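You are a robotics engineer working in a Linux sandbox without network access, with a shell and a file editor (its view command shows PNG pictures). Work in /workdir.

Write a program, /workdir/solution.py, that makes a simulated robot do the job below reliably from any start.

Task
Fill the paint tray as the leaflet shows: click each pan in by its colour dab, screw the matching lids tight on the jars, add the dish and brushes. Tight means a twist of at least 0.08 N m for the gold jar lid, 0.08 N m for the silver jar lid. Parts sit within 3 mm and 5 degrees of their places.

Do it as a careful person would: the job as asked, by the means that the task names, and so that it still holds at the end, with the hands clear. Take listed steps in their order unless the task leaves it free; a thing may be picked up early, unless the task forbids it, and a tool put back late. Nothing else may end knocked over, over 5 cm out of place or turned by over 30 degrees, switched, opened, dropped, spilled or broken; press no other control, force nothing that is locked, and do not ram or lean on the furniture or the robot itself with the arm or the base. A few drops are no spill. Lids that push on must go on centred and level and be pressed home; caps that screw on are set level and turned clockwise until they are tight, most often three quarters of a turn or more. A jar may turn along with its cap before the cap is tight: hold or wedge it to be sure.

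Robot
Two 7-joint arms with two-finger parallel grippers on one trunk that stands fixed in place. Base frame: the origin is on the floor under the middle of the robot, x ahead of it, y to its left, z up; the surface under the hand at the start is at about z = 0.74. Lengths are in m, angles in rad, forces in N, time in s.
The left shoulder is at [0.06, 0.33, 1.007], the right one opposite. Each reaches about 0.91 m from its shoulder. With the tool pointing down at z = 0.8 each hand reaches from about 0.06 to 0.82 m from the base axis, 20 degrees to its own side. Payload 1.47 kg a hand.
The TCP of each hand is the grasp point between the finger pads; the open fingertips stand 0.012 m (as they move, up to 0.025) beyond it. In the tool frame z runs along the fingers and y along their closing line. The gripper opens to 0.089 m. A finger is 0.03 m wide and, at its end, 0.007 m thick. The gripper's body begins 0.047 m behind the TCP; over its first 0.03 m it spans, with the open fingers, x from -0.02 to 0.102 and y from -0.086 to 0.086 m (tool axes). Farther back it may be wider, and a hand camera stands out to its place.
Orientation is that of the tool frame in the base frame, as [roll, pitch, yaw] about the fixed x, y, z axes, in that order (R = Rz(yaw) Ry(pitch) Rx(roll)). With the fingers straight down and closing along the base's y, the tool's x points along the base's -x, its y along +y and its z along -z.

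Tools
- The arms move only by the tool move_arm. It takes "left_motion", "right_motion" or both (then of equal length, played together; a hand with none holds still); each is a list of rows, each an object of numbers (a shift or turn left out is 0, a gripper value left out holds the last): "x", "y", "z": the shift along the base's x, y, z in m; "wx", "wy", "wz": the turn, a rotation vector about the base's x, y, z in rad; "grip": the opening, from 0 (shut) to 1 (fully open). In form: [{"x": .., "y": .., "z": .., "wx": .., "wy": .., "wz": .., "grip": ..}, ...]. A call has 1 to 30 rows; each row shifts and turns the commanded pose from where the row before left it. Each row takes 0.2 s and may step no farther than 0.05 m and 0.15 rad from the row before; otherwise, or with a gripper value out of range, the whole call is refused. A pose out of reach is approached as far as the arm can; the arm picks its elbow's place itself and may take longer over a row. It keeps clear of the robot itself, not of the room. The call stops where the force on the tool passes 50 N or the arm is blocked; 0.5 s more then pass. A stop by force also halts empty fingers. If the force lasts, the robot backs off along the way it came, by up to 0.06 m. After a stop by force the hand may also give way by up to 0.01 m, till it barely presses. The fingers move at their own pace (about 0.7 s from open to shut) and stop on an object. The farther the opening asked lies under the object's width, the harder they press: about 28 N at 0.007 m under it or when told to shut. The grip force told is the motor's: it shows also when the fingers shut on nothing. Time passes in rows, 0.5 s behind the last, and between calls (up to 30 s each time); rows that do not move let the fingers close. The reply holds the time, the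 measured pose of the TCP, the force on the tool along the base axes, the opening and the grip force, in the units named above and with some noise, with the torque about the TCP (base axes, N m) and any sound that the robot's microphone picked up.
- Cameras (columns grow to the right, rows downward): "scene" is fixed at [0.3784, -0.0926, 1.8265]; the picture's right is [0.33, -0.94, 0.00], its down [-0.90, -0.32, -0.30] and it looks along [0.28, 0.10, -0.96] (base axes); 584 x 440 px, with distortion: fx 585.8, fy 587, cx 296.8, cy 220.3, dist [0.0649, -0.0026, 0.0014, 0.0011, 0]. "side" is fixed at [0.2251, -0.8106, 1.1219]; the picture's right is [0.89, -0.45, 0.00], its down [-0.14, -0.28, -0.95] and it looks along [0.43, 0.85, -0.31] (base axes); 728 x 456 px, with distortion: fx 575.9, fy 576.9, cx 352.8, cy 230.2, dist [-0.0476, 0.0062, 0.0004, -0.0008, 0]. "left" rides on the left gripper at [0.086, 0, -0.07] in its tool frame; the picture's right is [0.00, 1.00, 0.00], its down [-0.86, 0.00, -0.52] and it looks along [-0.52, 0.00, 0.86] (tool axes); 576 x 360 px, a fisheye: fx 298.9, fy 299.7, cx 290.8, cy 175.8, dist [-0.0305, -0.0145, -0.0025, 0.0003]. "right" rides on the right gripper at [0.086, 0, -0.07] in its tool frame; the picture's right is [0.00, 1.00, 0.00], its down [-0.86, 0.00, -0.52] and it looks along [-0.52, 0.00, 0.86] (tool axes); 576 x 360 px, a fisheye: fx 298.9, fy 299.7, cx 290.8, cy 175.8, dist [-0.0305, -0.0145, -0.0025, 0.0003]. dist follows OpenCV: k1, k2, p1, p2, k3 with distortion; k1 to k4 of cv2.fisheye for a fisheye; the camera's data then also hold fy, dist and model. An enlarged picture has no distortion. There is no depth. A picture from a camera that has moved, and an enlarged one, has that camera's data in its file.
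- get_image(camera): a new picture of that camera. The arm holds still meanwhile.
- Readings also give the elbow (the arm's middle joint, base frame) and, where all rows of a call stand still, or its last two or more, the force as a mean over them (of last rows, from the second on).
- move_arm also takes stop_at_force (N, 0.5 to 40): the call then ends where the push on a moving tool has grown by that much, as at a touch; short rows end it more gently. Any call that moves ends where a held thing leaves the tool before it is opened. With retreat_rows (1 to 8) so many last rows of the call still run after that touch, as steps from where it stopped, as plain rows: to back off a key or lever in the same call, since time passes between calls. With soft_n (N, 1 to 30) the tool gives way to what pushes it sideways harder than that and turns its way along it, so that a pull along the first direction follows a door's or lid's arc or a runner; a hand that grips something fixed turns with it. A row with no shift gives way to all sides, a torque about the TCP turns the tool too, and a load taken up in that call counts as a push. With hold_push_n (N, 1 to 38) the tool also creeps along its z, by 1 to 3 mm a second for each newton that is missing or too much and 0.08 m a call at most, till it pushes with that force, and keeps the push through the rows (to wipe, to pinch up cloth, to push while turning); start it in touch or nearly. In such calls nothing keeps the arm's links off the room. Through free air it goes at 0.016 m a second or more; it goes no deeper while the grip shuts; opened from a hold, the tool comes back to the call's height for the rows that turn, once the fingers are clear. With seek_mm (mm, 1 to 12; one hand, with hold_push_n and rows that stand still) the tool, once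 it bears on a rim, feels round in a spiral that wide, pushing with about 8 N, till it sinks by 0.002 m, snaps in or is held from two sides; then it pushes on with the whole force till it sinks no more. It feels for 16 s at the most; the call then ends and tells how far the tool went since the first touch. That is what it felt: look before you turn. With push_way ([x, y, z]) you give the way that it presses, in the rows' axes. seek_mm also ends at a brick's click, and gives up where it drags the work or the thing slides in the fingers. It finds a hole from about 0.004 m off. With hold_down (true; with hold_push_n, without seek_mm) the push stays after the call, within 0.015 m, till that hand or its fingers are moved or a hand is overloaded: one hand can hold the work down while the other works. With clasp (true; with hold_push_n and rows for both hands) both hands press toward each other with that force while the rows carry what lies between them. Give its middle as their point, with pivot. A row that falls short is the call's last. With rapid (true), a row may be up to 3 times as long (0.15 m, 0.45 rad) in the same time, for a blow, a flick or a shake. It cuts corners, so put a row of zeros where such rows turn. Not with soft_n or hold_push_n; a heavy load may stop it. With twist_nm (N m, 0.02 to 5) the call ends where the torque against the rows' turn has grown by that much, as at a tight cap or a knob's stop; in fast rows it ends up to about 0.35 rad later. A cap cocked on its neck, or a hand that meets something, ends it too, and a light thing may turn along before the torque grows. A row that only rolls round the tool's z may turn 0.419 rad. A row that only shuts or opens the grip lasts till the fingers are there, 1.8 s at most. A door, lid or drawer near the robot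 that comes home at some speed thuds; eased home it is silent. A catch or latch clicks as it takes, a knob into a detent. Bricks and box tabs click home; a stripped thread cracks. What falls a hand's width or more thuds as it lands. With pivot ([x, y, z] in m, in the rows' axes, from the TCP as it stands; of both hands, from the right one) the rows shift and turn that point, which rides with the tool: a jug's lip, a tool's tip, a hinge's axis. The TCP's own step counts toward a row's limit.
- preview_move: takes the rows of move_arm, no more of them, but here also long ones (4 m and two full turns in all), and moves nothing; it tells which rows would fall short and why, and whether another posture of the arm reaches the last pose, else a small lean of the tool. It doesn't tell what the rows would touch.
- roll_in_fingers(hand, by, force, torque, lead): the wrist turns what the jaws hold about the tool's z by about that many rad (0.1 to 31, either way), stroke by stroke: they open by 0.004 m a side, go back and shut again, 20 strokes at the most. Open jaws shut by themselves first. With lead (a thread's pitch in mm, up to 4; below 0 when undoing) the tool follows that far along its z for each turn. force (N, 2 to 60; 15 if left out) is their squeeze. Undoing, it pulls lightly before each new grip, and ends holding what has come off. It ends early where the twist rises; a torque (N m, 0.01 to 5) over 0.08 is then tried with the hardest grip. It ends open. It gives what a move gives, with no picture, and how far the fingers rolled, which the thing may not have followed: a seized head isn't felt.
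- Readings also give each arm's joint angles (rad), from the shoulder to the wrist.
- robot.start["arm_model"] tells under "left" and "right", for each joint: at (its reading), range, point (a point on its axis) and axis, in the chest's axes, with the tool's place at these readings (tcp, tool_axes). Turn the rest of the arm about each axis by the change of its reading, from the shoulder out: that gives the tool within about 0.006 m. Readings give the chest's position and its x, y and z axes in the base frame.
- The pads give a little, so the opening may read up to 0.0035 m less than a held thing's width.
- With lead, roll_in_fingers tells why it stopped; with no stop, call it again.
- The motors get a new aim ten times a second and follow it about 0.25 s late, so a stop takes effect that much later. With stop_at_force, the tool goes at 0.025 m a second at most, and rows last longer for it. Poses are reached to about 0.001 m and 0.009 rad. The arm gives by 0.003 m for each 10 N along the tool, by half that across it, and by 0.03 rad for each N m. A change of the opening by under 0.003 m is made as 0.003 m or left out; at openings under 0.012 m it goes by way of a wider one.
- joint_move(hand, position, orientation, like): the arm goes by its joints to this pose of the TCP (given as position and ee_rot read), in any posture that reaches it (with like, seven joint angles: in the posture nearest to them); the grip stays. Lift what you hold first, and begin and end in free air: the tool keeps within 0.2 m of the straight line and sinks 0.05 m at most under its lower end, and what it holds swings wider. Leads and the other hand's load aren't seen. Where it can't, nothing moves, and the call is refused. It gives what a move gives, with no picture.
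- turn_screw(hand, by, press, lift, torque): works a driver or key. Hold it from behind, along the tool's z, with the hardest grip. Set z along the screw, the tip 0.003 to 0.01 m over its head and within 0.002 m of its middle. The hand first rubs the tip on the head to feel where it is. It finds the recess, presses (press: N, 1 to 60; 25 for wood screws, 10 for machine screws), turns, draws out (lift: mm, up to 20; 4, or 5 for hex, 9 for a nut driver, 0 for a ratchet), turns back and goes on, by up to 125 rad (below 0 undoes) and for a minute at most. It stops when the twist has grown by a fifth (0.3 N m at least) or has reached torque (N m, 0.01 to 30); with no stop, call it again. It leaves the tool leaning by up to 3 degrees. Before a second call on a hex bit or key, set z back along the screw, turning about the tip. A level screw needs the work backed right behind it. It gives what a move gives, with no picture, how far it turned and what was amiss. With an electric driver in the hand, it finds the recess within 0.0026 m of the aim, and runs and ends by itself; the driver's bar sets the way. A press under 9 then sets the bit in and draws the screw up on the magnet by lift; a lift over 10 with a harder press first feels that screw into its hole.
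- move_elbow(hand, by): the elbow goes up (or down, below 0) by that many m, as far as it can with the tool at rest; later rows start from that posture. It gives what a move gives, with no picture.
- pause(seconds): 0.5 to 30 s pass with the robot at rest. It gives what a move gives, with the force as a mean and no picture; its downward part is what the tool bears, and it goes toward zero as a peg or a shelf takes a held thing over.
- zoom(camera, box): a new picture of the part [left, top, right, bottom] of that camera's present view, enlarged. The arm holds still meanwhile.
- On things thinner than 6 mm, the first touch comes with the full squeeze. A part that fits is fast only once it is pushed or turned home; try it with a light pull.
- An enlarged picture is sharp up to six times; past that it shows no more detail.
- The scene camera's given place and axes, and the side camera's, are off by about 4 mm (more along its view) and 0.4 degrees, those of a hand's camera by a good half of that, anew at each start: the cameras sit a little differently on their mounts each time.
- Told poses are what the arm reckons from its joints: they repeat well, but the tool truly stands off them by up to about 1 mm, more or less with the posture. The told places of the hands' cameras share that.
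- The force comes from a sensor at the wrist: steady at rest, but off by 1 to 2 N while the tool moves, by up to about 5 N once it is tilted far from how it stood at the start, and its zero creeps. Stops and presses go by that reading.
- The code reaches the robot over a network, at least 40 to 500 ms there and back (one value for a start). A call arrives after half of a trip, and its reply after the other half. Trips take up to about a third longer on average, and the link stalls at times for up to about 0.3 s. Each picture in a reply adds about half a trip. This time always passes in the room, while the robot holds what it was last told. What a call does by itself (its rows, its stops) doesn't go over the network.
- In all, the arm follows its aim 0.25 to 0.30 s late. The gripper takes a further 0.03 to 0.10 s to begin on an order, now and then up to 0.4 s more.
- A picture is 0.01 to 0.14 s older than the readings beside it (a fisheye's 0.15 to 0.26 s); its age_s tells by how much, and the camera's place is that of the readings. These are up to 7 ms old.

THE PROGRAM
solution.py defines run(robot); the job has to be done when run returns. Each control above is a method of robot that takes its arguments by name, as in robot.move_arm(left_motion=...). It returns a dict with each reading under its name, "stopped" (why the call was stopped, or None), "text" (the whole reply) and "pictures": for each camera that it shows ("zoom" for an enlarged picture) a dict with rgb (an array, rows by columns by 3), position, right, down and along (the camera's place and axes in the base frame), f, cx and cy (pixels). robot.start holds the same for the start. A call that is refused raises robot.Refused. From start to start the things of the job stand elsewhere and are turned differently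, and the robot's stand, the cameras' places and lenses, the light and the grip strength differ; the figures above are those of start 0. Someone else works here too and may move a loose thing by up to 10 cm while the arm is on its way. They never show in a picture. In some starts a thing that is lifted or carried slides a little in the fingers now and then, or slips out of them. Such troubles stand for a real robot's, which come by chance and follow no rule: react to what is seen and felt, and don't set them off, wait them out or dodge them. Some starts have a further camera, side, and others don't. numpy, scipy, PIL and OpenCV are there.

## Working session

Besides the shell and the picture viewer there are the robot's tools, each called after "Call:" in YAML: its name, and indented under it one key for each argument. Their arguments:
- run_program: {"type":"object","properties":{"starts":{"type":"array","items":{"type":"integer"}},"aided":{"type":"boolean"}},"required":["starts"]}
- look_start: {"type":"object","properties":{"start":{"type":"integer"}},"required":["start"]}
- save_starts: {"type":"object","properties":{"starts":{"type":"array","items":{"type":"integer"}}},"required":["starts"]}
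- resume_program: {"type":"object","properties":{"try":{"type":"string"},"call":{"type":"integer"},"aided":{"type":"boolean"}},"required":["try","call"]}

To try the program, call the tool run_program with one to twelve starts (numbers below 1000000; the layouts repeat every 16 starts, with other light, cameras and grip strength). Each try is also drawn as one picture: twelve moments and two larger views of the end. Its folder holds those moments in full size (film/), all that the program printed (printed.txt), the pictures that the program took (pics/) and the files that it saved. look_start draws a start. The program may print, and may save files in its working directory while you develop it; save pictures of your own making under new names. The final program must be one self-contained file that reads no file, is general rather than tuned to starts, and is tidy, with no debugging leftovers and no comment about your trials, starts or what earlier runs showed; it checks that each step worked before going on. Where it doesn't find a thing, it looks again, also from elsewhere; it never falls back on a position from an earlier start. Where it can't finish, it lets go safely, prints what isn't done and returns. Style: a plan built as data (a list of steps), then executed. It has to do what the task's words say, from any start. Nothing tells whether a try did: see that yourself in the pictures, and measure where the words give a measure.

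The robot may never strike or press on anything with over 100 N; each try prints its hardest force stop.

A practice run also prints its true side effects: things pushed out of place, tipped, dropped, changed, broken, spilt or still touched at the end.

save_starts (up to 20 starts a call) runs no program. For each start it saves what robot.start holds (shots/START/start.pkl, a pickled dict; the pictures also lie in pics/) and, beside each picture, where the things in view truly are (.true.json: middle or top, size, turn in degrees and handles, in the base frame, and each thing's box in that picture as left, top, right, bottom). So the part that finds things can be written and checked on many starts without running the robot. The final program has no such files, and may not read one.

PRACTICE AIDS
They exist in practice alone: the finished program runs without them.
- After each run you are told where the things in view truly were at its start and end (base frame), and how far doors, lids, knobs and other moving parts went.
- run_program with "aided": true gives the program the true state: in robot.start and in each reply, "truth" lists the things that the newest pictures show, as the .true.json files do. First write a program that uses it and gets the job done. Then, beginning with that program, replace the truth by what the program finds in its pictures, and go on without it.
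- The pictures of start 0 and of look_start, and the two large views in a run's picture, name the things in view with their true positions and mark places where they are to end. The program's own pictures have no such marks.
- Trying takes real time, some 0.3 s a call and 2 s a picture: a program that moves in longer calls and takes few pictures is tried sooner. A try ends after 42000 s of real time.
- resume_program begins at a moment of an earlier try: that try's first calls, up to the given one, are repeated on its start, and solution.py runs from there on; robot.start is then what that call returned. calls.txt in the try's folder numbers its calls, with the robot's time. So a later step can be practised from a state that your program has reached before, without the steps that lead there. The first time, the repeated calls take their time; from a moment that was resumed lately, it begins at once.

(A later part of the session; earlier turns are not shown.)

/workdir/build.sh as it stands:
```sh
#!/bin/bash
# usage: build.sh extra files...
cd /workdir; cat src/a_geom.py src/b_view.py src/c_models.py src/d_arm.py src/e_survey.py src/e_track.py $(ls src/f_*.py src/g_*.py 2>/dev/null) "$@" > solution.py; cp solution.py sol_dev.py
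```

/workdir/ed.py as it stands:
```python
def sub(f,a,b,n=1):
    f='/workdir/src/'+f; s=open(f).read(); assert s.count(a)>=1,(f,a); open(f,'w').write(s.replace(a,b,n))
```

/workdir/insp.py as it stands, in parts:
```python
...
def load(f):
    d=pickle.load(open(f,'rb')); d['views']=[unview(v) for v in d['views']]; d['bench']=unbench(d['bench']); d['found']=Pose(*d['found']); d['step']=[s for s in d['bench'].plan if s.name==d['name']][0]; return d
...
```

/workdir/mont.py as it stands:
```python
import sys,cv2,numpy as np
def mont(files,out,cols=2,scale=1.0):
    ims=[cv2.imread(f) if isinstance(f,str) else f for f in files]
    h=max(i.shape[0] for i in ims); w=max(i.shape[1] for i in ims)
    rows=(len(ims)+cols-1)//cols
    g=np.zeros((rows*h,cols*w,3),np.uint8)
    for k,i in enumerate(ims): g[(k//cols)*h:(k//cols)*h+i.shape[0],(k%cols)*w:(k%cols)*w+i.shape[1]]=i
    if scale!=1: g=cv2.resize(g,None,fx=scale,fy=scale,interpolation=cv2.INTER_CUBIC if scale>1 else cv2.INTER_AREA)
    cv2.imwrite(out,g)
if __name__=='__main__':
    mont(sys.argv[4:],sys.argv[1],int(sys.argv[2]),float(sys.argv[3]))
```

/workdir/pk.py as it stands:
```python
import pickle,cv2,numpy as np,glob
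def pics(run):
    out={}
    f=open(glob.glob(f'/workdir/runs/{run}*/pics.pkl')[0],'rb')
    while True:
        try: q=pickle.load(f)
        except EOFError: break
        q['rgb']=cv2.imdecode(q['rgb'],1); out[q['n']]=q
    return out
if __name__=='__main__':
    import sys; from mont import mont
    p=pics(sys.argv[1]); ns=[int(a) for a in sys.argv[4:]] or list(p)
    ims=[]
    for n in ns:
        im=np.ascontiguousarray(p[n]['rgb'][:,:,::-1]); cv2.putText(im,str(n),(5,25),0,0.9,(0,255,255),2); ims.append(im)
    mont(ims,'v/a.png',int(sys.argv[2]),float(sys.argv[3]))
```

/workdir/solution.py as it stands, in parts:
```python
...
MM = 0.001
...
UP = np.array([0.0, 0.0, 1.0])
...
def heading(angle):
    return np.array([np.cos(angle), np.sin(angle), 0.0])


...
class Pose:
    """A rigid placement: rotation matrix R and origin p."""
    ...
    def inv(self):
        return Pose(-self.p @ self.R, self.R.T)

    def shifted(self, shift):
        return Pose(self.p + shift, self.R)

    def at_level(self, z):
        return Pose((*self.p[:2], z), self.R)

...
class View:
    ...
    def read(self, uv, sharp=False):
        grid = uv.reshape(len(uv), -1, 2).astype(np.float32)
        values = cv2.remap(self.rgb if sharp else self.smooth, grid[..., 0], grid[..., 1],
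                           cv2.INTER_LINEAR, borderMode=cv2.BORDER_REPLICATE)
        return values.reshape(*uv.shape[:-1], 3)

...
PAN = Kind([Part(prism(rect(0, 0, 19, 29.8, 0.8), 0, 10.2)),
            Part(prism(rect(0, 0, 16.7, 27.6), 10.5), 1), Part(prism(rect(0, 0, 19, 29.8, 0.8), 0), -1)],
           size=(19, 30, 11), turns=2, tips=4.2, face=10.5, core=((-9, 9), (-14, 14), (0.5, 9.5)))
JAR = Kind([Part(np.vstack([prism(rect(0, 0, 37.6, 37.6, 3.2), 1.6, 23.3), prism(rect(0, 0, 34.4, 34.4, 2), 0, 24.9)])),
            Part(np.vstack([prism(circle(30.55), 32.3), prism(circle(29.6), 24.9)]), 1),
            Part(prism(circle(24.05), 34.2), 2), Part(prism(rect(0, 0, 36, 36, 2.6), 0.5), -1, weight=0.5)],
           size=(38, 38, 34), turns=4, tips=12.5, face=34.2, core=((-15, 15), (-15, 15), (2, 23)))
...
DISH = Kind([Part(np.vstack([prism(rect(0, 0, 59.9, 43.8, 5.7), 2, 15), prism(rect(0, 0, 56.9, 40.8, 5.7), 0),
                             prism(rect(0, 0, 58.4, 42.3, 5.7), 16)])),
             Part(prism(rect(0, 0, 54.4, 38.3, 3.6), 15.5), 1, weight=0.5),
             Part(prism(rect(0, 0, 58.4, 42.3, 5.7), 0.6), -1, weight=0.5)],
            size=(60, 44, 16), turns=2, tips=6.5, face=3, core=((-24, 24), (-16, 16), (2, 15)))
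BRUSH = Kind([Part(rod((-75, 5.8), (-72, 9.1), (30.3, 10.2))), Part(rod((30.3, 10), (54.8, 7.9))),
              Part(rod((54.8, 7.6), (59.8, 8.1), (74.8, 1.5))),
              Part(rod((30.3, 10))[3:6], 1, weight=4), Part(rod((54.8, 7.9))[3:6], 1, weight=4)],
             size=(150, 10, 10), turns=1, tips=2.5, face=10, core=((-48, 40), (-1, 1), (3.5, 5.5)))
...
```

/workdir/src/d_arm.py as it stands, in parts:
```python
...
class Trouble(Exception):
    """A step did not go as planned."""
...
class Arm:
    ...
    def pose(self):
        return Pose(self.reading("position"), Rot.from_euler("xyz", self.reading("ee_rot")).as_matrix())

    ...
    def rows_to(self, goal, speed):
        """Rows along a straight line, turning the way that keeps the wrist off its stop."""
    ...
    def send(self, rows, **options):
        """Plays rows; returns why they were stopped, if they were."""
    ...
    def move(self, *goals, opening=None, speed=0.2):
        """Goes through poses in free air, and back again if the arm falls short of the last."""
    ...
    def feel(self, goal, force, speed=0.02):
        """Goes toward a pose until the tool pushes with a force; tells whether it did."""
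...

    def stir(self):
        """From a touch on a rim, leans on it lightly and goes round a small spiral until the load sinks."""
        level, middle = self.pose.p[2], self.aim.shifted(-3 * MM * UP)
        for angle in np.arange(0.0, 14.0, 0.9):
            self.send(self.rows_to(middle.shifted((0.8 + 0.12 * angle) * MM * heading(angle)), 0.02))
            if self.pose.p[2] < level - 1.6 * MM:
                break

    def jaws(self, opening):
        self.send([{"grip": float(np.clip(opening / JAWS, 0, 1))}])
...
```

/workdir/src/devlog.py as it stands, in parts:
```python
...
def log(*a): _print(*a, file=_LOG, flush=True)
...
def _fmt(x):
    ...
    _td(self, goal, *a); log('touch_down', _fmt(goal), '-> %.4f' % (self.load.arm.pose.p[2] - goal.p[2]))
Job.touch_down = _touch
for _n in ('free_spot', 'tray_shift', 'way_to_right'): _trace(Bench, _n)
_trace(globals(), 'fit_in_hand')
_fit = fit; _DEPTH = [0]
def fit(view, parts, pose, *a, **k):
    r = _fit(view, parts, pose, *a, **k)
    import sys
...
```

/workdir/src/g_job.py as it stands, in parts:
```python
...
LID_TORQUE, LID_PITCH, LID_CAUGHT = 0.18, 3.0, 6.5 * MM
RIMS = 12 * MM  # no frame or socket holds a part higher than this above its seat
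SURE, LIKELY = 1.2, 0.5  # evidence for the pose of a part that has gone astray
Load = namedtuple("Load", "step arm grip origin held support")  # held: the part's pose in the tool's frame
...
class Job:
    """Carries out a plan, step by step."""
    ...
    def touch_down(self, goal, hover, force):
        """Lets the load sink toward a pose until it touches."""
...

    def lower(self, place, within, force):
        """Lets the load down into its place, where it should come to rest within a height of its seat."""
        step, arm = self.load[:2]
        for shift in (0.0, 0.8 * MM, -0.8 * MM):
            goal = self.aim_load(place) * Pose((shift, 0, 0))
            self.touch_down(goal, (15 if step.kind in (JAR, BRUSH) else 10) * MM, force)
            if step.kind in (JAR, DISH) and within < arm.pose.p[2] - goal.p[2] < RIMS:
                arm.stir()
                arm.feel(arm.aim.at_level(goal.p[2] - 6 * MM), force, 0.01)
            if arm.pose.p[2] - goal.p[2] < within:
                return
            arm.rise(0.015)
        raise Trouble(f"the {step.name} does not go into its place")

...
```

```bash
cd /workdir && cp -r src old/src_v3 && python - <<'E'
from ed import sub
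sub('d_arm.py','''    def stir(self):
        """From a touch on a rim, leans on it lightly and goes round a small spiral until the load sinks."""
        level, middle = self.pose.p[2], self.aim.shifted(-3 * MM * UP)
        for angle in np.arange(0.0, 14.0, 0.9):
            self.send(self.rows_to(middle.shifted((0.8 + 0.12 * angle) * MM * heading(angle)), 0.02))
            if self.pose.p[2] < level - 1.6 * MM:
                break

''','')
sub('g_job.py','''RIMS = 12 * MM  # no frame or socket holds a part higher than this above its seat
''','')
sub('g_job.py','''            self.touch_down(goal, (15 if step.kind in (JAR, BRUSH) else 10) * MM, force)
            if step.kind in (JAR, DISH) and within < arm.pose.p[2] - goal.p[2] < RIMS:
                arm.stir()
                arm.feel(arm.aim.at_level(goal.p[2] - 6 * MM), force, 0.01)
''','''            if step.kind is DISH:
                self.tuck_in(goal, force)
            else:
                self.touch_down(goal, (10 if step.kind is PAN else 15) * MM, force)
''')
sub('g_job.py','''    def lower(self, place, within, force):''','''    def tuck_in(self, goal, force):
        """Dips a corner of the load into a tight frame, draws it into the frame's corner, levels it and lets it sink."""
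        step, arm, _, _, held, _ = self.load
        length, width, _ = step.kind.size
        corner = held * Pose((-length / 2, -width / 2, 0))

        def tilted(inward, height, tilt):
            twist = np.array([inward, inward, height, tilt / width, -tilt / length, 0]) * MM
            return goal * corner * Pose.twist(twist) * corner.inv()

        arm.move(tilted(2.5, 0, 4.5).at_level(arm.aim.p[2]))
        if not (arm.feel(tilted(2.5, 10, 4.5), 4) or arm.feel(tilted(2.5, 2, 4.5), 4, 0.01)):
            arm.feel(tilted(-1.5, 2, 4.5), 12, 0.006)
            arm.feel(tilted(-1.5, 2.5, 0), 12, 0.006)
            if not arm.feel(tilted(-1, -6, 0), force, 0.01):
                raise Trouble(f"the {step.name} was not felt to touch")

    def lower(self, place, within, force):''')
sub('devlog.py','''Job.touch_down = _touch
''','''Job.touch_down = _touch
_ti = Job.tuck_in
def _tuck(self, goal, *a):
    _ti(self, goal, *a); log('touch_down', _fmt(goal), '-> %.4f' % (self.load.arm.pose.p[2] - goal.p[2]))
Job.tuck_in = _tuck
''')
E
./build.sh src/devlog.py && python -c "import ast;ast.parse(open('solution.py').read())" && ls runs | tail -5
```

```text
032_start33
032_start36
033_start24
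033_start33
033_start36
```

Call:
run_program:
  starts: [45,46,47,48,49,50,51,52,53,54]

```text
start 45: the program ran to its end; ended at 1350 s after 733 calls; force stops 0; side effects: none; picture: runs/034_start45/film.png
truly, at the start (base frame, m): paint tray middle [0.584, -0.197, 0.755], turned -177.0 degrees; gold wax jar middle [0.394, -0.483, 0.757], turned 123.0 degrees; silver wax jar middle [0.516, -0.377, 0.757], turned 136.0 degrees; mixing dish middle [0.561, -0.567, 0.748], turned 19.0 degrees; blue paintbrush middle [0.689, -0.44, 0.756], turned -90.0 degrees; blue paintbrush middle [0.731, -0.44, 0.756], turned -90.0 degrees; white paint pan middle [0.453, 0.26, 0.746], turned 108.0 degrees; yellow paint pan middle [0.635, 0.093, 0.746], turned -65.0 degrees; orange paint pan middle [0.778, 0.062, 0.746], turned -64.0 degrees; red paint pan middle [0.666, 0.018, 0.746], turned -153.0 degrees; pink paint pan middle [0.533, 0.208, 0.746], turned -142.0 degrees; purple paint pan middle [0.467, -0.04, 0.746], turned -67.0 degrees; blue paint pan middle [0.659, 0.143, 0.746], turned -116.0 degrees; teal paint pan middle [0.462, 0.046, 0.746], turned 138.0 degrees; green paint pan middle [0.717, 0.046, 0.746], turned 96.0 degrees; brown paint pan middle [0.527, 0.308, 0.746], turned -144.0 degrees
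truly, at the end (base frame, m): paint tray middle [0.583, -0.196, 0.755], turned -177.0 degrees; gold wax jar middle [0.531, -0.247, 0.773], turned 5.0 degrees; silver wax jar middle [0.468, -0.251, 0.773], turned -177.0 degrees; mixing dish middle [0.482, -0.163, 0.764], turned 3.0 degrees; blue paintbrush middle [0.63, -0.143, 0.768], turned -177.0 degrees; blue paintbrush middle [0.628, -0.114, 0.768], turned -177.0 degrees; white paint pan middle [0.708, -0.238, 0.762], turned 3.0 degrees; yellow paint pan middle [0.682, -0.239, 0.762], turned 3.0 degrees; orange paint pan middle [0.656, -0.24, 0.762], turned 3.0 degrees; red paint pan middle [0.63, -0.242, 0.762], turned -177.0 degrees; pink paint pan middle [0.604, -0.243, 0.762], turned -177.0 degrees; purple paint pan middle [0.578, -0.245, 0.762], turned -177.0 degrees; blue paint pan middle [0.705, -0.184, 0.762], turned -177.0 degrees; teal paint pan middle [0.679, -0.185, 0.762], turned -177.0 degrees; green paint pan middle [0.653, -0.186, 0.762], turned -177.0 degrees; brown paint pan middle [0.627, -0.188, 0.762], turned -177.0 degrees
white pan: the views of the tray do not agree
red pan: the red pan has slid in the fingers
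gold jar: it slipped out of the right hand
gold jar: the gold jar has slid in the fingers
second brush: the fingers did not close on the second brush as they should
The tray is filled.

start 46: the program ran to its end; ended at 1300 s after 667 calls; force stops 0; side effects: none; picture: runs/034_start46/film.png
truly, at the start (base frame, m): paint tray middle [0.599, -0.148, 0.755], turned 3.0 degrees; gold wax jar middle [0.414, -0.413, 0.757], turned -162.0 degrees; silver wax jar middle [0.561, -0.308, 0.757], turned 134.0 degrees; mixing dish middle [0.601, -0.639, 0.748], turned 162.0 degrees; blue paintbrush middle [0.689, -0.44, 0.756], turned -90.0 degrees; blue paintbrush middle [0.731, -0.44, 0.756], turned -90.0 degrees; white paint pan middle [0.632, 0.357, 0.746], turned 135.0 degrees; yellow paint pan middle [0.66, 0.139, 0.746], turned -102.0 degrees; orange paint pan middle [0.722, 0.146, 0.746], turned -35.0 degrees; red paint pan middle [0.652, -0.001, 0.746], turned 0.0 degrees; pink paint pan middle [0.864, 0.159, 0.746], turned -113.0 degrees; purple paint pan middle [0.474, 0.057, 0.746], turned -87.0 degrees; blue paint pan middle [0.517, 0.18, 0.746], turned -166.0 degrees; teal paint pan middle [0.413, 0.086, 0.746], turned -91.0 degrees; green paint pan middle [0.711, 0.073, 0.746], turned 179.0 degrees; brown paint pan middle [0.418, 0.231, 0.746], turned -75.0 degrees
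truly, at the end (base frame, m): paint tray middle [0.609, -0.16, 0.755], turned 3.0 degrees; gold wax jar middle [0.661, -0.11, 0.773], turned -177.0 degrees; silver wax jar middle [0.724, -0.105, 0.773], turned 93.0 degrees; mixing dish middle [0.71, -0.194, 0.764], turned -177.0 degrees; blue paintbrush middle [0.562, -0.214, 0.768], turned 3.0 degrees; blue paintbrush middle [0.564, -0.243, 0.768], turned 3.0 degrees; white paint pan middle [0.485, -0.12, 0.762], turned -177.0 degrees; yellow paint pan middle [0.511, -0.118, 0.762], turned 4.0 degrees; orange paint pan middle [0.537, -0.117, 0.762], turned 4.0 degrees; red paint pan middle [0.563, -0.115, 0.762], turned 3.0 degrees; pink paint pan middle [0.589, -0.113, 0.762], turned 4.0 degrees; purple paint pan middle [0.615, -0.112, 0.762], turned -176.0 degrees; blue paint pan middle [0.488, -0.174, 0.762], turned -177.0 degrees; teal paint pan middle [0.514, -0.172, 0.762], turned -176.0 degrees; green paint pan middle [0.54, -0.17, 0.762], turned 3.0 degrees; brown paint pan middle [0.566, -0.169, 0.762], turned -177.0 degrees
white pan: it slipped out of the left hand
green pan: the green pan has slid in the fingers
second brush: it slipped out of the right hand
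second brush: it slipped out of the right hand
The tray is filled.

start 47: the program ran to its end; ended at 1335 s after 642 calls; force stops 0; side effects: none; picture: runs/034_start47/film.png
truly, at the start (base frame, m): paint tray middle [0.59, -0.009, 0.755], turned -7.0 degrees; gold wax jar middle [0.52, -0.326, 0.757], turned 143.0 degrees; silver wax jar middle [0.519, -0.257, 0.757], turned -26.0 degrees; mixing dish middle [0.404, -0.459, 0.748], turned 178.0 degrees; blue paintbrush middle [0.689, -0.34, 0.756], turned -90.0 degrees; blue paintbrush middle [0.731, -0.34, 0.756], turned -90.0 degrees; white paint pan middle [0.494, 0.412, 0.746], turned 10.0 degrees; yellow paint pan middle [0.56, 0.261, 0.746], turned -62.0 degrees; orange paint pan middle [0.721, 0.229, 0.746], turned -178.0 degrees; red paint pan middle [0.665, 0.218, 0.746], turned -127.0 degrees; pink paint pan middle [0.736, 0.437, 0.746], turned -29.0 degrees; purple paint pan middle [0.354, 0.031, 0.746], turned -18.0 degrees; blue paint pan middle [0.624, 0.272, 0.746], turned -58.0 degrees; teal paint pan middle [0.421, 0.23, 0.746], turned 151.0 degrees; green paint pan middle [0.763, 0.136, 0.746], turned -85.0 degrees; brown paint pan middle [0.434, 0.279, 0.746], turned 100.0 degrees
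truly, at the end (base frame, m): paint tray middle [0.571, -0.002, 0.755], turned -7.0 degrees; gold wax jar middle [0.632, 0.038, 0.773], turned 174.0 degrees; silver wax jar middle [0.694, 0.03, 0.773], turned -6.0 degrees; mixing dish middle [0.663, -0.055, 0.764], turned 173.0 degrees; blue paintbrush middle [0.512, -0.075, 0.768], turned -7.0 degrees; blue paintbrush middle [0.515, -0.045, 0.768], turned -7.0 degrees; white paint pan middle [0.456, 0.061, 0.762], turned -7.0 degrees; yellow paint pan middle [0.482, 0.057, 0.762], turned -7.0 degrees; orange paint pan middle [0.508, 0.054, 0.762], turned 173.0 degrees; red paint pan middle [0.534, 0.051, 0.762], turned 173.0 degrees; pink paint pan middle [0.559, 0.048, 0.762], turned -7.0 degrees; purple paint pan middle [0.585, 0.044, 0.762], turned -7.0 degrees; blue paint pan middle [0.449, 0.007, 0.762], turned -8.0 degrees; teal paint pan middle [0.475, 0.004, 0.762], turned 173.0 degrees; green paint pan middle [0.501, 0.001, 0.762], turned 173.0 degrees; brown paint pan middle [0.527, -0.003, 0.762], turned 173.0 degrees
yellow pan: the yellow pan has slid in the fingers
yellow pan: it slipped out of the left hand
pink pan: the pink pan has slid in the fingers
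silver jar: it slipped out of the right hand
The tray is filled.

start 48: the program ran to its end; ended at 1279 s after 602 calls; force stops 0; side effects: none; picture: runs/034_start48/film.png
truly, at the start (base frame, m): paint tray middle [0.594, 0.064, 0.755], turned -14.0 degrees; gold wax jar middle [0.613, -0.283, 0.757], turned -38.0 degrees; silver wax jar middle [0.561, -0.186, 0.757], turned -102.0 degrees; mixing dish middle [0.619, -0.393, 0.748], turned -113.0 degrees; blue paintbrush middle [0.739, -0.24, 0.756], turned -90.0 degrees; blue paintbrush middle [0.781, -0.24, 0.756], turned -90.0 degrees; white paint pan middle [0.681, 0.463, 0.746], turned 61.0 degrees; yellow paint pan middle [0.606, 0.416, 0.746], turned 44.0 degrees; orange paint pan middle [0.652, 0.339, 0.746], turned 5.0 degrees; red paint pan middle [0.645, 0.233, 0.746], turned 12.0 degrees; pink paint pan middle [0.841, 0.321, 0.746], turned 113.0 degrees; purple paint pan middle [0.487, 0.299, 0.746], turned -77.0 degrees; blue paint pan middle [0.699, 0.293, 0.746], turned 175.0 degrees; teal paint pan middle [0.576, 0.324, 0.746], turned 56.0 degrees; green paint pan middle [0.724, 0.231, 0.746], turned 59.0 degrees; brown paint pan middle [0.545, 0.384, 0.746], turned -144.0 degrees
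truly, at the end (base frame, m): paint tray middle [0.595, 0.064, 0.755], turned -14.0 degrees; gold wax jar middle [0.66, 0.097, 0.773], turned 76.0 degrees; silver wax jar middle [0.721, 0.081, 0.773], turned -13.0 degrees; mixing dish middle [0.679, 0.0, 0.764], turned -14.0 degrees; blue paintbrush middle [0.527, -0.001, 0.768], turned -15.0 degrees; blue paintbrush middle [0.534, 0.028, 0.768], turned -15.0 degrees; white paint pan middle [0.489, 0.141, 0.762], turned -15.0 degrees; yellow paint pan middle [0.514, 0.134, 0.762], turned -15.0 degrees; orange paint pan middle [0.539, 0.128, 0.762], turned -14.0 degrees; red paint pan middle [0.564, 0.121, 0.762], turned -14.0 degrees; pink paint pan middle [0.589, 0.115, 0.762], turned 165.0 degrees; purple paint pan middle [0.614, 0.108, 0.762], turned -15.0 degrees; blue paint pan middle [0.475, 0.089, 0.762], turned 165.0 degrees; teal paint pan middle [0.5, 0.082, 0.762], turned -14.0 degrees; green paint pan middle [0.525, 0.076, 0.762], turned 166.0 degrees; brown paint pan middle [0.551, 0.069, 0.762], turned -15.0 degrees
green pan: the green pan has slid in the fingers
brown pan: the brown pan has slid in the fingers
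dish: it slipped out of the right hand
The tray is filled.

start 49: the program ran to its end; ended at 945 s after 473 calls; force stops 0; side effects: none; picture: runs/034_start49/film.png
truly, at the start (base frame, m): paint tray middle [0.576, -0.092, 0.755], turned -89.0 degrees; gold wax jar middle [0.407, -0.388, 0.757], turned 20.0 degrees; silver wax jar middle [0.486, -0.301, 0.757], turned 140.0 degrees; mixing dish middle [0.448, -0.521, 0.748], turned -171.0 degrees; blue paintbrush middle [0.689, -0.39, 0.756], turned -90.0 degrees; blue paintbrush middle [0.731, -0.39, 0.756], turned -90.0 degrees; white paint pan middle [0.735, 0.365, 0.746], turned -77.0 degrees; yellow paint pan middle [0.408, 0.173, 0.746], turned -88.0 degrees; orange paint pan middle [0.741, 0.082, 0.746], turned -92.0 degrees; red paint pan middle [0.613, 0.119, 0.746], turned -120.0 degrees; pink paint pan middle [0.683, 0.191, 0.746], turned 127.0 degrees; purple paint pan middle [0.531, 0.131, 0.746], turned 99.0 degrees; blue paint pan middle [0.754, 0.239, 0.746], turned 34.0 degrees; teal paint pan middle [0.548, 0.201, 0.746], turned 25.0 degrees; green paint pan middle [0.734, 0.022, 0.746], turned 5.0 degrees; brown paint pan middle [0.618, 0.424, 0.746], turned -49.0 degrees
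truly, at the end (base frame, m): paint tray middle [0.575, -0.092, 0.755], turned -90.0 degrees; gold wax jar middle [0.624, -0.147, 0.773], turned 0.0 degrees; silver wax jar middle [0.624, -0.209, 0.773], turned 179.0 degrees; mixing dish middle [0.537, -0.191, 0.764], turned -90.0 degrees; blue paintbrush middle [0.495, -0.042, 0.768], turned -90.0 degrees; blue paintbrush middle [0.525, -0.042, 0.768], turned -89.0 degrees; white paint pan middle [0.622, 0.03, 0.762], turned -89.0 degrees; yellow paint pan middle [0.623, 0.004, 0.762], turned -89.0 degrees; orange paint pan middle [0.623, -0.022, 0.762], turned -90.0 degrees; red paint pan middle [0.623, -0.048, 0.762], turned 91.0 degrees; pink paint pan middle [0.623, -0.074, 0.762], turned 91.0 degrees; purple paint pan middle [0.623, -0.1, 0.762], turned 90.0 degrees; blue paint pan middle [0.568, 0.03, 0.762], turned 90.0 degrees; teal paint pan middle [0.569, 0.004, 0.762], turned -89.0 degrees; green paint pan middle [0.569, -0.022, 0.762], turned -89.0 degrees; brown paint pan middle [0.569, -0.048, 0.762], turned -90.0 degrees
The tray is filled.

start 50: the program ran to its end; ended at 1062 s after 548 calls; force stops 0; side effects: none; picture: runs/034_start50/film.png
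truly, at the start (base frame, m): paint tray middle [0.676, -0.099, 0.755], turned -88.0 degrees; gold wax jar middle [0.467, -0.419, 0.757], turned -94.0 degrees; silver wax jar middle [0.445, -0.175, 0.757], turned -98.0 degrees; mixing dish middle [0.55, -0.546, 0.748], turned -36.0 degrees; blue paintbrush middle [0.739, -0.39, 0.756], turned -90.0 degrees; blue paintbrush middle [0.781, -0.39, 0.756], turned -90.0 degrees; white paint pan middle [0.753, 0.349, 0.746], turned -58.0 degrees; yellow paint pan middle [0.405, 0.206, 0.746], turned -44.0 degrees; orange paint pan middle [0.745, 0.168, 0.746], turned -118.0 degrees; red paint pan middle [0.692, 0.112, 0.746], turned -157.0 degrees; pink paint pan middle [0.637, 0.341, 0.746], turned 167.0 degrees; purple paint pan middle [0.475, 0.004, 0.746], turned 48.0 degrees; blue paint pan middle [0.537, 0.244, 0.746], turned -125.0 degrees; teal paint pan middle [0.498, 0.109, 0.746], turned -168.0 degrees; green paint pan middle [0.814, 0.069, 0.746], turned 32.0 degrees; brown paint pan middle [0.682, 0.301, 0.746], turned -154.0 degrees
truly, at the end (base frame, m): paint tray middle [0.638, -0.11, 0.755], turned -89.0 degrees; gold wax jar middle [0.687, -0.164, 0.773], turned -89.0 degrees; silver wax jar middle [0.689, -0.227, 0.773], turned -88.0 degrees; mixing dish middle [0.6, -0.209, 0.764], turned 92.0 degrees; blue paintbrush middle [0.587, -0.062, 0.768], turned -88.0 degrees; blue paintbrush middle [0.557, -0.063, 0.768], turned -88.0 degrees; white paint pan middle [0.683, 0.013, 0.762], turned -89.0 degrees; yellow paint pan middle [0.684, -0.013, 0.762], turned -89.0 degrees; orange paint pan middle [0.684, -0.039, 0.762], turned -88.0 degrees; red paint pan middle [0.685, -0.065, 0.762], turned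 -89.0 degrees; pink paint pan middle [0.686, -0.091, 0.762], turned -89.0 degrees; purple paint pan middle [0.686, -0.117, 0.762], turned 91.0 degrees; blue paint pan middle [0.629, 0.011, 0.762], turned 91.0 degrees; teal paint pan middle [0.63, -0.015, 0.762], turned 92.0 degrees; green paint pan middle [0.63, -0.041, 0.762], turned 91.0 degrees; brown paint pan middle [0.631, -0.067, 0.762], turned 91.0 degrees
The tray is filled.

start 51: the program ran to its end; ended at 900 s after 493 calls; force stops 0; side effects: none; picture: runs/034_start51/film.png
truly, at the start (base frame, m): paint tray middle [0.629, -0.148, 0.755], turned 12.0 degrees; gold wax jar middle [0.522, -0.418, 0.757], turned -152.0 degrees; silver wax jar middle [0.516, -0.334, 0.757], turned -105.0 degrees; mixing dish middle [0.652, -0.526, 0.748], turned 89.0 degrees; blue paintbrush middle [0.689, -0.39, 0.756], turned -90.0 degrees; blue paintbrush middle [0.731, -0.39, 0.756], turned -90.0 degrees; white paint pan middle [0.542, 0.244, 0.746], turned -152.0 degrees; yellow paint pan middle [0.42, 0.204, 0.746], turned 24.0 degrees; orange paint pan middle [0.773, 0.086, 0.746], turned 8.0 degrees; red paint pan middle [0.711, 0.064, 0.746], turned 155.0 degrees; pink paint pan middle [0.628, 0.332, 0.746], turned 130.0 degrees; purple paint pan middle [0.434, 0.056, 0.746], turned 103.0 degrees; blue paint pan middle [0.523, 0.114, 0.746], turned 134.0 degrees; teal paint pan middle [0.549, 0.038, 0.746], turned -68.0 degrees; green paint pan middle [0.684, 0.117, 0.746], turned 26.0 degrees; brown paint pan middle [0.479, 0.232, 0.746], turned 94.0 degrees
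truly, at the end (base frame, m): paint tray middle [0.611, -0.154, 0.755], turned 12.0 degrees; gold wax jar middle [0.655, -0.096, 0.773], turned -169.0 degrees; silver wax jar middle [0.716, -0.082, 0.773], turned -79.0 degrees; mixing dish middle [0.716, -0.172, 0.764], turned -168.0 degrees; blue paintbrush middle [0.573, -0.214, 0.768], turned 12.0 degrees; blue paintbrush middle [0.581, -0.243, 0.768], turned 12.0 degrees; white paint pan middle [0.482, -0.134, 0.762], turned -167.0 degrees; yellow paint pan middle [0.507, -0.128, 0.762], turned 12.0 degrees; orange paint pan middle [0.533, -0.122, 0.762], turned 12.0 degrees; red paint pan middle [0.558, -0.117, 0.762], turned 12.0 degrees; pink paint pan middle [0.584, -0.111, 0.762], turned -168.0 degrees; purple paint pan middle [0.609, -0.106, 0.762], turned 12.0 degrees; blue paint pan middle [0.494, -0.186, 0.762], turned -168.0 degrees; teal paint pan middle [0.519, -0.181, 0.762], turned 12.0 degrees; green paint pan middle [0.544, -0.175, 0.762], turned 12.0 degrees; brown paint pan middle [0.57, -0.17, 0.762], turned 12.0 degrees
The tray is filled.

start 52: the program ran to its end; ended at 1125 s after 534 calls; force stops 0; side effects: none; picture: runs/034_start52/film.png
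truly, at the start (base frame, m): paint tray middle [0.581, -0.003, 0.755], turned 1.0 degrees; gold wax jar middle [0.575, -0.319, 0.757], turned 91.0 degrees; silver wax jar middle [0.595, -0.254, 0.757], turned -70.0 degrees; mixing dish middle [0.517, -0.517, 0.748], turned 62.0 degrees; blue paintbrush middle [0.739, -0.29, 0.756], turned -90.0 degrees; blue paintbrush middle [0.781, -0.29, 0.756], turned -90.0 degrees; white paint pan middle [0.745, 0.447, 0.746], turned -93.0 degrees; yellow paint pan middle [0.521, 0.266, 0.746], turned -168.0 degrees; orange paint pan middle [0.824, 0.27, 0.746], turned -12.0 degrees; red paint pan middle [0.749, 0.238, 0.746], turned -105.0 degrees; pink paint pan middle [0.849, 0.4, 0.746], turned 62.0 degrees; purple paint pan middle [0.616, 0.221, 0.746], turned -178.0 degrees; blue paint pan middle [0.605, 0.367, 0.746], turned -32.0 degrees; teal paint pan middle [0.691, 0.168, 0.746], turned -88.0 degrees; green paint pan middle [0.793, 0.199, 0.746], turned -92.0 degrees; brown paint pan middle [0.55, 0.431, 0.746], turned 20.0 degrees
truly, at the end (base frame, m): paint tray middle [0.581, -0.005, 0.755], turned 1.0 degrees; gold wax jar middle [0.635, 0.045, 0.773], turned 92.0 degrees; silver wax jar middle [0.698, 0.045, 0.773], turned 1.0 degrees; mixing dish middle [0.679, -0.043, 0.764], turned 1.0 degrees; blue paintbrush middle [0.533, -0.086, 0.768], turned 1.0 degrees; blue paintbrush middle [0.531, -0.056, 0.768], turned 1.0 degrees; white paint pan middle [0.458, 0.041, 0.762], turned -179.0 degrees; yellow paint pan middle [0.484, 0.042, 0.762], turned -179.0 degrees; orange paint pan middle [0.51, 0.042, 0.762], turned 1.0 degrees; red paint pan middle [0.536, 0.043, 0.762], turned -179.0 degrees;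 pink paint pan middle [0.562, 0.043, 0.762], turned -179.0 degrees; purple paint pan middle [0.588, 0.043, 0.762], turned -179.0 degrees; blue paint pan middle [0.459, -0.013, 0.762], turned 1.0 degrees; teal paint pan middle [0.485, -0.012, 0.762], turned 1.0 degrees; green paint pan middle [0.511, -0.012, 0.762], turned -179.0 degrees; brown paint pan middle [0.537, -0.011, 0.762], turned 1.0 degrees
red pan: the red pan has slid in the fingers
The tray is filled.

start 53: the program ran to its end; ended at 822 s after 451 calls; force stops 0; side effects: none; picture: runs/034_start53/film.png
truly, at the start (base frame, m): paint tray middle [0.554, 0.049, 0.755], turned -20.0 degrees; gold wax jar middle [0.516, -0.263, 0.757], turned -162.0 degrees; silver wax jar middle [0.434, -0.175, 0.757], turned -125.0 degrees; mixing dish middle [0.503, -0.361, 0.748], turned 125.0 degrees; blue paintbrush middle [0.689, -0.24, 0.756], turned -90.0 degrees; blue paintbrush middle [0.731, -0.24, 0.756], turned -90.0 degrees; white paint pan middle [0.679, 0.49, 0.746], turned 133.0 degrees; yellow paint pan middle [0.58, 0.427, 0.746], turned -55.0 degrees; orange paint pan middle [0.748, 0.312, 0.746], turned 127.0 degrees; red paint pan middle [0.711, 0.239, 0.746], turned 73.0 degrees; pink paint pan middle [0.828, 0.379, 0.746], turned 169.0 degrees; purple paint pan middle [0.402, 0.272, 0.746], turned 169.0 degrees; blue paint pan middle [0.735, 0.397, 0.746], turned 164.0 degrees; teal paint pan middle [0.615, 0.235, 0.746], turned -87.0 degrees; green paint pan middle [0.675, 0.332, 0.746], turned -64.0 degrees; brown paint pan middle [0.434, 0.414, 0.746], turned 71.0 degrees
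truly, at the end (base frame, m): paint tray middle [0.554, 0.049, 0.755], turned -20.0 degrees; gold wax jar middle [0.622, 0.075, 0.773], turned -109.0 degrees; silver wax jar middle [0.682, 0.054, 0.773], turned -108.0 degrees; mixing dish middle [0.634, -0.022, 0.764], turned 160.0 degrees; blue paintbrush middle [0.49, 0.019, 0.768], turned -20.0 degrees; blue paintbrush middle [0.48, -0.009, 0.768], turned -20.0 degrees; white paint pan middle [0.456, 0.135, 0.762], turned 160.0 degrees; yellow paint pan middle [0.48, 0.127, 0.762], turned -20.0 degrees; orange paint pan middle [0.505, 0.118, 0.762], turned -20.0 degrees; red paint pan middle [0.529, 0.109, 0.762], turned -20.0 degrees; pink paint pan middle [0.554, 0.1, 0.762], turned 160.0 degrees; purple paint pan middle [0.578, 0.091, 0.762], turned 160.0 degrees; blue paint pan middle [0.437, 0.085, 0.762], turned 160.0 degrees; teal paint pan middle [0.462, 0.076, 0.762], turned -20.0 degrees; green paint pan middle [0.486, 0.067, 0.762], turned -20.0 degrees; brown paint pan middle [0.511, 0.058, 0.762], turned -20.0 degrees
The tray is filled.

start 54: the program ran to its end; ended at 808 s after 475 calls; force stops 0; side effects: none; picture: runs/034_start54/film.png
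truly, at the start (base frame, m): paint tray middle [0.612, 0.012, 0.755], turned 1.0 degrees; gold wax jar middle [0.468, -0.241, 0.757], turned -169.0 degrees; silver wax jar middle [0.423, -0.177, 0.757], turned 125.0 degrees; mixing dish middle [0.574, -0.37, 0.748], turned -126.0 degrees; blue paintbrush middle [0.689, -0.29, 0.756], turned -90.0 degrees; blue paintbrush middle [0.731, -0.29, 0.756], turned -90.0 degrees; white paint pan middle [0.603, 0.415, 0.746], turned -95.0 degrees; yellow paint pan middle [0.52, 0.267, 0.746], turned -72.0 degrees; orange paint pan middle [0.735, 0.289, 0.746], turned -141.0 degrees; red paint pan middle [0.649, 0.209, 0.746], turned -70.0 degrees; pink paint pan middle [0.662, 0.443, 0.746], turned 1.0 degrees; purple paint pan middle [0.512, 0.212, 0.746], turned -75.0 degrees; blue paint pan middle [0.67, 0.287, 0.746], turned 31.0 degrees; teal paint pan middle [0.584, 0.324, 0.746], turned -134.0 degrees; green paint pan middle [0.669, 0.158, 0.746], turned 7.0 degrees; brown paint pan middle [0.519, 0.368, 0.746], turned -169.0 degrees
truly, at the end (base frame, m): paint tray middle [0.583, 0.01, 0.755], turned 0.0 degrees; gold wax jar middle [0.638, 0.058, 0.773], turned 180.0 degrees; silver wax jar middle [0.701, 0.059, 0.773], turned -178.0 degrees; mixing dish middle [0.68, -0.029, 0.764], turned -180.0 degrees; blue paintbrush middle [0.533, -0.04, 0.768], turned 0.0 degrees; blue paintbrush middle [0.533, -0.07, 0.768], turned 1.0 degrees; white paint pan middle [0.461, 0.057, 0.762], turned -180.0 degrees; yellow paint pan middle [0.487, 0.058, 0.762], turned 0.0 degrees; orange paint pan middle [0.513, 0.058, 0.762], turned -179.0 degrees; red paint pan middle [0.539, 0.058, 0.762], turned 0.0 degrees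; pink paint pan middle [0.565, 0.058, 0.762], turned 0.0 degrees; purple paint pan middle [0.591, 0.058, 0.762], turned 1.0 degrees; blue paint pan middle [0.461, 0.003, 0.762], turned 1.0 degrees; teal paint pan middle [0.487, 0.004, 0.762], turned -180.0 degrees; green paint pan middle [0.513, 0.004, 0.762], turned 1.0 degrees; brown paint pan middle [0.539, 0.004, 0.762], turned -180.0 degrees
The tray is filled.
```

```bash
cd /workdir && cat ends.py td.py; for s in 45 46 47 48 49 50 51 52 53 54; do echo -n "$s: "; awk '/^PERFORM dish/{f=1} /^PERFORM first/{f=0} f&&/^touch_down/{printf "%s ", $NF}' runs/034_start$s/log.txt; echo; done; head -40 runs/034_start45/log.txt | grep -v "pic scene" | cut -c1-170; ls runs/034_start45; python ends.py 034
```

```text
# the last hand-camera view of the tray in each try
from off import *
import glob
ims=[]
for d in sorted(glob.glob('runs/%s_*'%sys.argv[1]),key=lambda d:int(d.split('start')[1])):
    p=pics(d[5:]+'/'+'.') if 0 else None
    f=open(d+'/pics.pkl','rb'); last=None
    while True:
        try: q=pickle.load(f)
        except EOFError: break
        if q['cam'] in('left','right'): last=q
    last['rgb']=cv2.imdecode(last['rgb'],1); v=FakeArm(last).view
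    st=pickle.load(open(sorted(glob.glob(d+'/state_*.pkl'),key=lambda s:int(s.split('_')[-1][:-4]))[-1],'rb')); T=Pose(*st['tray'])
    y,x=np.meshgrid(np.arange(105,-105,-0.75),np.arange(-160,160,0.75),indexing='ij')
    im=v.read(v.project(T(np.dstack([x,y,0*x+12])*MM)),True); im=(np.clip(im/255,0,1)**0.75*255).astype(np.uint8)[:,:,::-1].copy()
    cv2.putText(im,d.split('_')[1],(4,16),0,0.6,(0,255,255),2); ims.append(im)
mont(ims,'v/a.png',3,1)
import re,glob,sys,collections
for run in sorted(glob.glob('runs/%s_*'%sys.argv[1])):
    cur=None; d=collections.defaultdict(list)
    for l in open(run+'/log.txt'):
        if l.startswith('PERFORM'): cur=l.split()[-1]
        if l.startswith('touch_down'): d[cur].append('%.1f'%(float(l.split('->')[1].split()[0])*1000))
    print(run[-8:],' | '.join(k+' '+' '.join(v) for k,v in d.items()))
45: 0.0003 
46: 0.0001 
47: -0.0001 
48: -0.0001 
49: 0.0003 
50: 0.0001 
51: 0.0002 
52: -0.0001 
53: 0.0001 
54: 0.0000 
PERFORM white pan
SURVEY
  c1 5.5 move l n=24  [0.2198, 0.5199, 1.0745] [-0.501  0.003] F [0.4, 0.0, 0.3] w 0.0888 0.1 j7 -1.0 el 1.24
  c2 10.6 move r n=22  [0.2212, -0.5203, 1.0747] [0.499 0.003] F [-0.3, -0.3, -0.2] w 0.0888 0.1 j7 -0.8 el 1.20
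   fit find_tray <580.0 -204.3 756.0|-176.9 0.0> moved  0.94
  c12 21.1 move l n=21  [0.5168, -0.1398, 0.924] [-0.801  0.002] F [0.7, -0.2, 0.3] w 0.0888 0.2 j7 0.1 el 1.19
  c13 pic left
   fit find_tray_near <583.9 -197.9 758.5|-176.9 0.0> moved  0.92
   fit find_tray_near <583.9 -197.6 756.0|-176.9 0.0> moved  0.61
  c14 26.1 move l n=18  [0.5092, -0.1718, 0.8495] [1.36  0.002] F [0.1, -0.4, 0.7] w 0.0888 0.0 j7 2.2 el 1.16
  c15 pic left
   fit find_tray_near <582.2 -196.8 756.6|-177.0 0.0> moved  0.93
   fit find_tray_near <582.5 -197.1 756.0|-177.0 0.0> moved  0.85
  c16 30.2 move l n=13  [0.5068, -0.167, 0.8745] [-0.042  0.005] F [0.2, 0.2, 0.2] w 0.0888 0.0 j7 0.9 el 1.17
  c17 pic left
   fit find_tray_near <583.6 -196.1 758.5|-176.9 0.0> moved  0.95
   fit find_tray_near <583.4 -196.7 756.0|-177.0 0.0> moved  0.37
  c18 34.4 move l n=14  [0.5542, -0.1201, 0.8489] [-1.536  0.003] F [0.3, -0.1, 0.1] w 0.0888 0.1 j7 -0.6 el 1.16
  c19 pic left
   fit find_tray_near <584.5 -196.7 758.0|-176.9 0.0> moved  0.93
   fit find_tray_near <585.1 -196.5 756.0|-176.9 0.0> moved  0.45
  c20 38.4 move l n=13  [0.5589, -0.1227, 0.8647] [-2.941  0.004] F [0.4, 0.0, 0.3] w 0.0888 0.1 j7 -1.9 el 1.14
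  c21 pic left
   fit find_tray_near <583.1 -197.7 757.9|-176.9 0.0> moved  0.96
   fit find_tray_near <584.3 -198.3 756.0|-177.0 0.0> moved  0.61
PRINT white pan: the views of the tray do not agree
RECOVER
  c22 40.6 move l n=3  [0.5589, -0.1227, 0.8647] [-2.939  0.004] F [0.2, 0.0, 0.0] w 0.0888 0.1 j7 -1.9 el 1.14
  c23 41.4 move l n=1  [0.5589, -0.1227, 0.8647] [-2.939  0.004] F [0.3, 0.0, 0.1] w 0.0888 0.1 j7 -1.9 el 1.14
  c24 42.7 move l n=3  [0.5584, -0.1226, 0.8945] [-2.939  0.005] F [0.2, 0.1, 0.0] w 0.0888 0.1 j7 -1.9 el 1.15
PERFORM white pan
calls.txt
clue_0490.pkl
clue_0626.pkl
clue_0666.pkl
clue_0707.pkl
film
film.png
insp_0496.pkl
insp_0632.pkl
insp_0672.pkl
insp_0679.pkl
insp_0685.pkl
insp_0713.pkl
log.txt
pics
pics.pkl
printed.txt
solution.py
state_163.pkl
state_21.pkl
state_475.pkl
state_504.pkl
state_651.pkl
state_733.pkl
```

View /workdir/v/a.png

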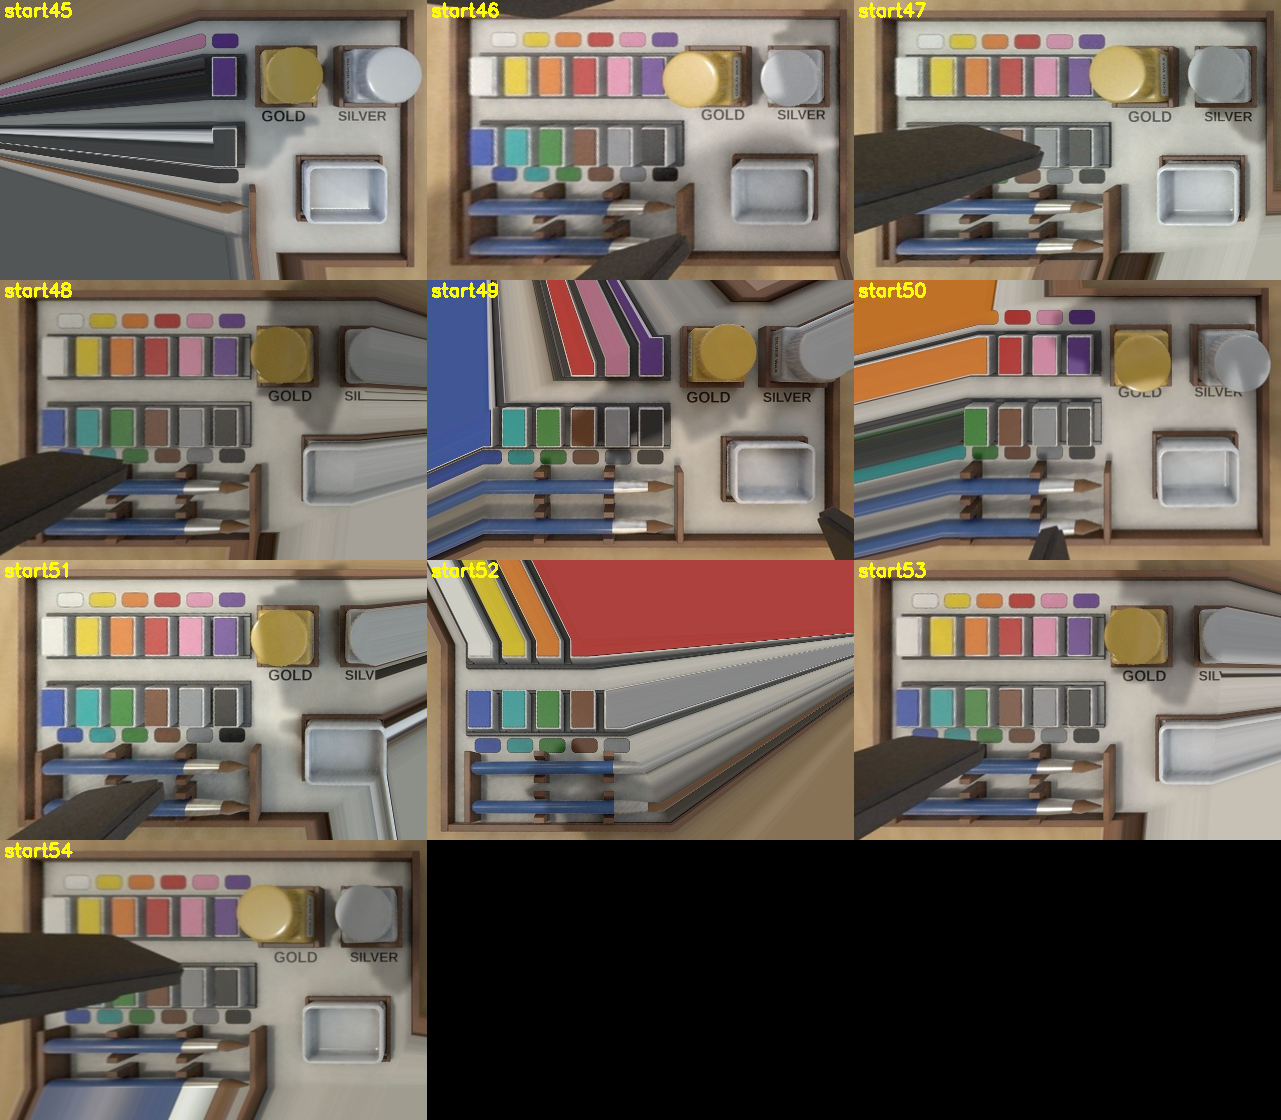

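```bash
cd /workdir && sed -n 40,90p runs/034_start45/log.txt | grep -v " pic " | grep -E "fit|mount|PRINT" | cut -c1-150; grep -h "^mount" runs/034_*/log.txt; cat off.py
```

```text
   fit find_tray <580.0 -204.3 756.0|-176.9 0.0> moved  0.94
   fit find_tray_near <584.6 -195.6 758.2|-176.9 0.0> moved  0.93
   fit find_tray_near <584.5 -195.5 756.0|-176.9 0.0> moved  0.59
   fit find_tray_near <582.5 -195.9 757.6|-177.0 0.0> moved  0.94
   fit find_tray_near <583.6 -196.8 756.0|-177.0 0.0> moved  0.60
   fit find_tray_near <584.1 -195.6 758.2|-176.9 0.0> moved  0.95
   fit find_tray_near <583.8 -196.2 756.0|-176.9 0.0> moved  0.41
   fit find_tray_near <584.3 -196.7 757.8|-176.9 0.0> moved  0.94
   fit find_tray_near <584.9 -196.6 756.0|-176.9 0.0> moved  0.50
   fit find_tray_near <582.9 -197.8 758.0|-176.9 0.0> moved  0.95
   fit find_tray_near <584.2 -198.3 756.0|-177.0 0.0> moved  0.58
mount left <0.4 -0.6 1.8|-0.2 0.2> tray <583.6 -196.2 756.0|-176.6 0.0>
   fit find_tray_near <584.2 -195.9 752.6|-177.1 0.0> moved  0.96
   fit find_tray_near <584.7 -195.6 756.0|-176.9 0.0> moved  0.40
   fit find_tray_near <582.8 -197.0 751.4|-177.1 0.0> moved  0.89
   fit find_tray_near <582.6 -195.6 756.0|-177.0 0.0> moved  0.24
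   fit find_tray_near <583.5 -196.2 752.2|-177.0 0.0> moved  0.93
   fit find_tray_near <584.5 -195.2 756.0|-176.8 0.0> moved  0.28
mount left <0.4 -0.6 1.8|-0.2 0.2> tray <583.6 -196.2 756.0|-176.6 0.0>
mount right <-0.5 2.6 -3.0|0.1 0.3> tray <583.7 -196.9 756.0|-177.0 0.0>
mount left <-1.0 -2.6 -0.3|0.0 0.1> tray <599.9 -147.6 756.0|2.7 0.0>
mount right <0.0 -1.0 -2.7|0.1 0.1> tray <599.8 -147.9 756.0|2.7 0.0>
mount left <0.4 -1.3 1.0|0.1 0.3> tray <589.6 -8.7 756.0|-6.8 0.0>
mount right <0.2 -0.9 -0.2|-0.1 0.3> tray <589.4 -9.0 756.0|-6.5 0.0>
mount right <1.0 0.4 0.9|0.1 0.2> tray <594.2 64.1 756.0|-14.1 0.0>
mount left <-1.0 0.3 -1.9|-0.1 0.1> tray <594.9 64.5 756.0|-14.2 0.0>
mount left <-0.7 -1.2 -0.5|0.0 0.1> tray <575.6 -92.7 756.0|-89.5 0.0>
mount right <1.9 -0.5 -3.7|0.1 0.0> tray <576.3 -91.8 756.0|-89.4 0.0>
mount left <0.9 -1.6 -2.6|0.3 0.3> tray <677.1 -99.2 756.0|-87.7 0.0>
mount right <-1.3 -0.5 1.5|-0.2 0.3> tray <675.7 -97.5 756.0|-87.6 0.0>
mount left <-0.7 1.4 -4.7|-0.1 0.1> tray <629.2 -148.2 756.0|11.6 0.0>
mount right <0.0 0.3 -1.9|0.2 0.3> tray <629.2 -148.2 756.0|11.5 0.0>
mount left <2.1 1.1 3.8|-0.1 0.2> tray <581.2 -3.8 756.0|1.1 0.0>
mount right <2.1 0.6 0.9|-0.2 0.2> tray <581.9 -4.0 756.0|1.2 0.0>
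mount right <-0.2 -0.6 1.2|-0.0 0.0> tray <554.5 48.8 756.0|-19.9 0.0>
mount left <0.9 -2.6 -1.0|0.1 0.1> tray <555.2 48.3 756.0|-19.6 0.0>
mount right <-0.7 -0.9 0.5|-0.1 0.1> tray <611.9 13.0 756.0|0.8 0.0>
mount left <2.0 -1.3 -3.3|0.0 0.2> tray <611.7 12.9 756.0|0.9 0.0>
import sys; sys.path.insert(0,'/workdir')
import glob as _g
exec(''.join(open(f).read() for f in sorted(_g.glob('/workdir/src/[a-g]_*.py')) if 'survey0' not in f))
from pk import pics
from mont import mont
import pickle
class FakeArm:
    def __init__(s,q):
        st=q['state']; h=q['cam']; s.side=h
        s.pose=Pose(st[h+'_position'],Rot.from_euler('xyz',st[h+'_ee_rot']).as_matrix()); s.width=st[h+'_gripper_width']
        q=dict(q,position=q['position']+q.get('offsets',{}).get(h,0))
        s.pose=View(q).told*EYE.inv()
        s.mount=Pose(*q['mounts'][h]) if h in q['mounts'] else Pose()
        s.view=View(q,s.mount,[s.pose(b) for b in finger_bodies(s.width)]); s.view.tool=s.pose
def draw(view,items,centre=None,r=110,k=3):
    im=np.clip(view.rgb,0,255).astype(np.uint8)[:,:,::-1]
    im=np.clip((im/255.)**0.7*255,0,255).astype(np.uint8)
    if centre is None: u0=v0=0
    else:
        u0,v0=np.clip(view.project(centre).astype(int)-r,0,None); im=im[v0:v0+2*r,u0:u0+2*r]
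    im=cv2.resize(im,None,fx=k,fy=k,interpolation=cv2.INTER_CUBIC)
    for parts,pose,col in items:
        o=Outline(view,parts,pose,step=0.8*MM)
        for u,v in view.project(pose(o.points)): cv2.circle(im,(int((u-u0+.5)*k),int((v-v0+.5)*k)),1,col,-1)
    return im
def fmt(x): return '<%.2f %.2f %.2f|%.1f %.1f>' % (*(x.p / MM), np.degrees(x.yaw), np.degrees(x.lean))
```

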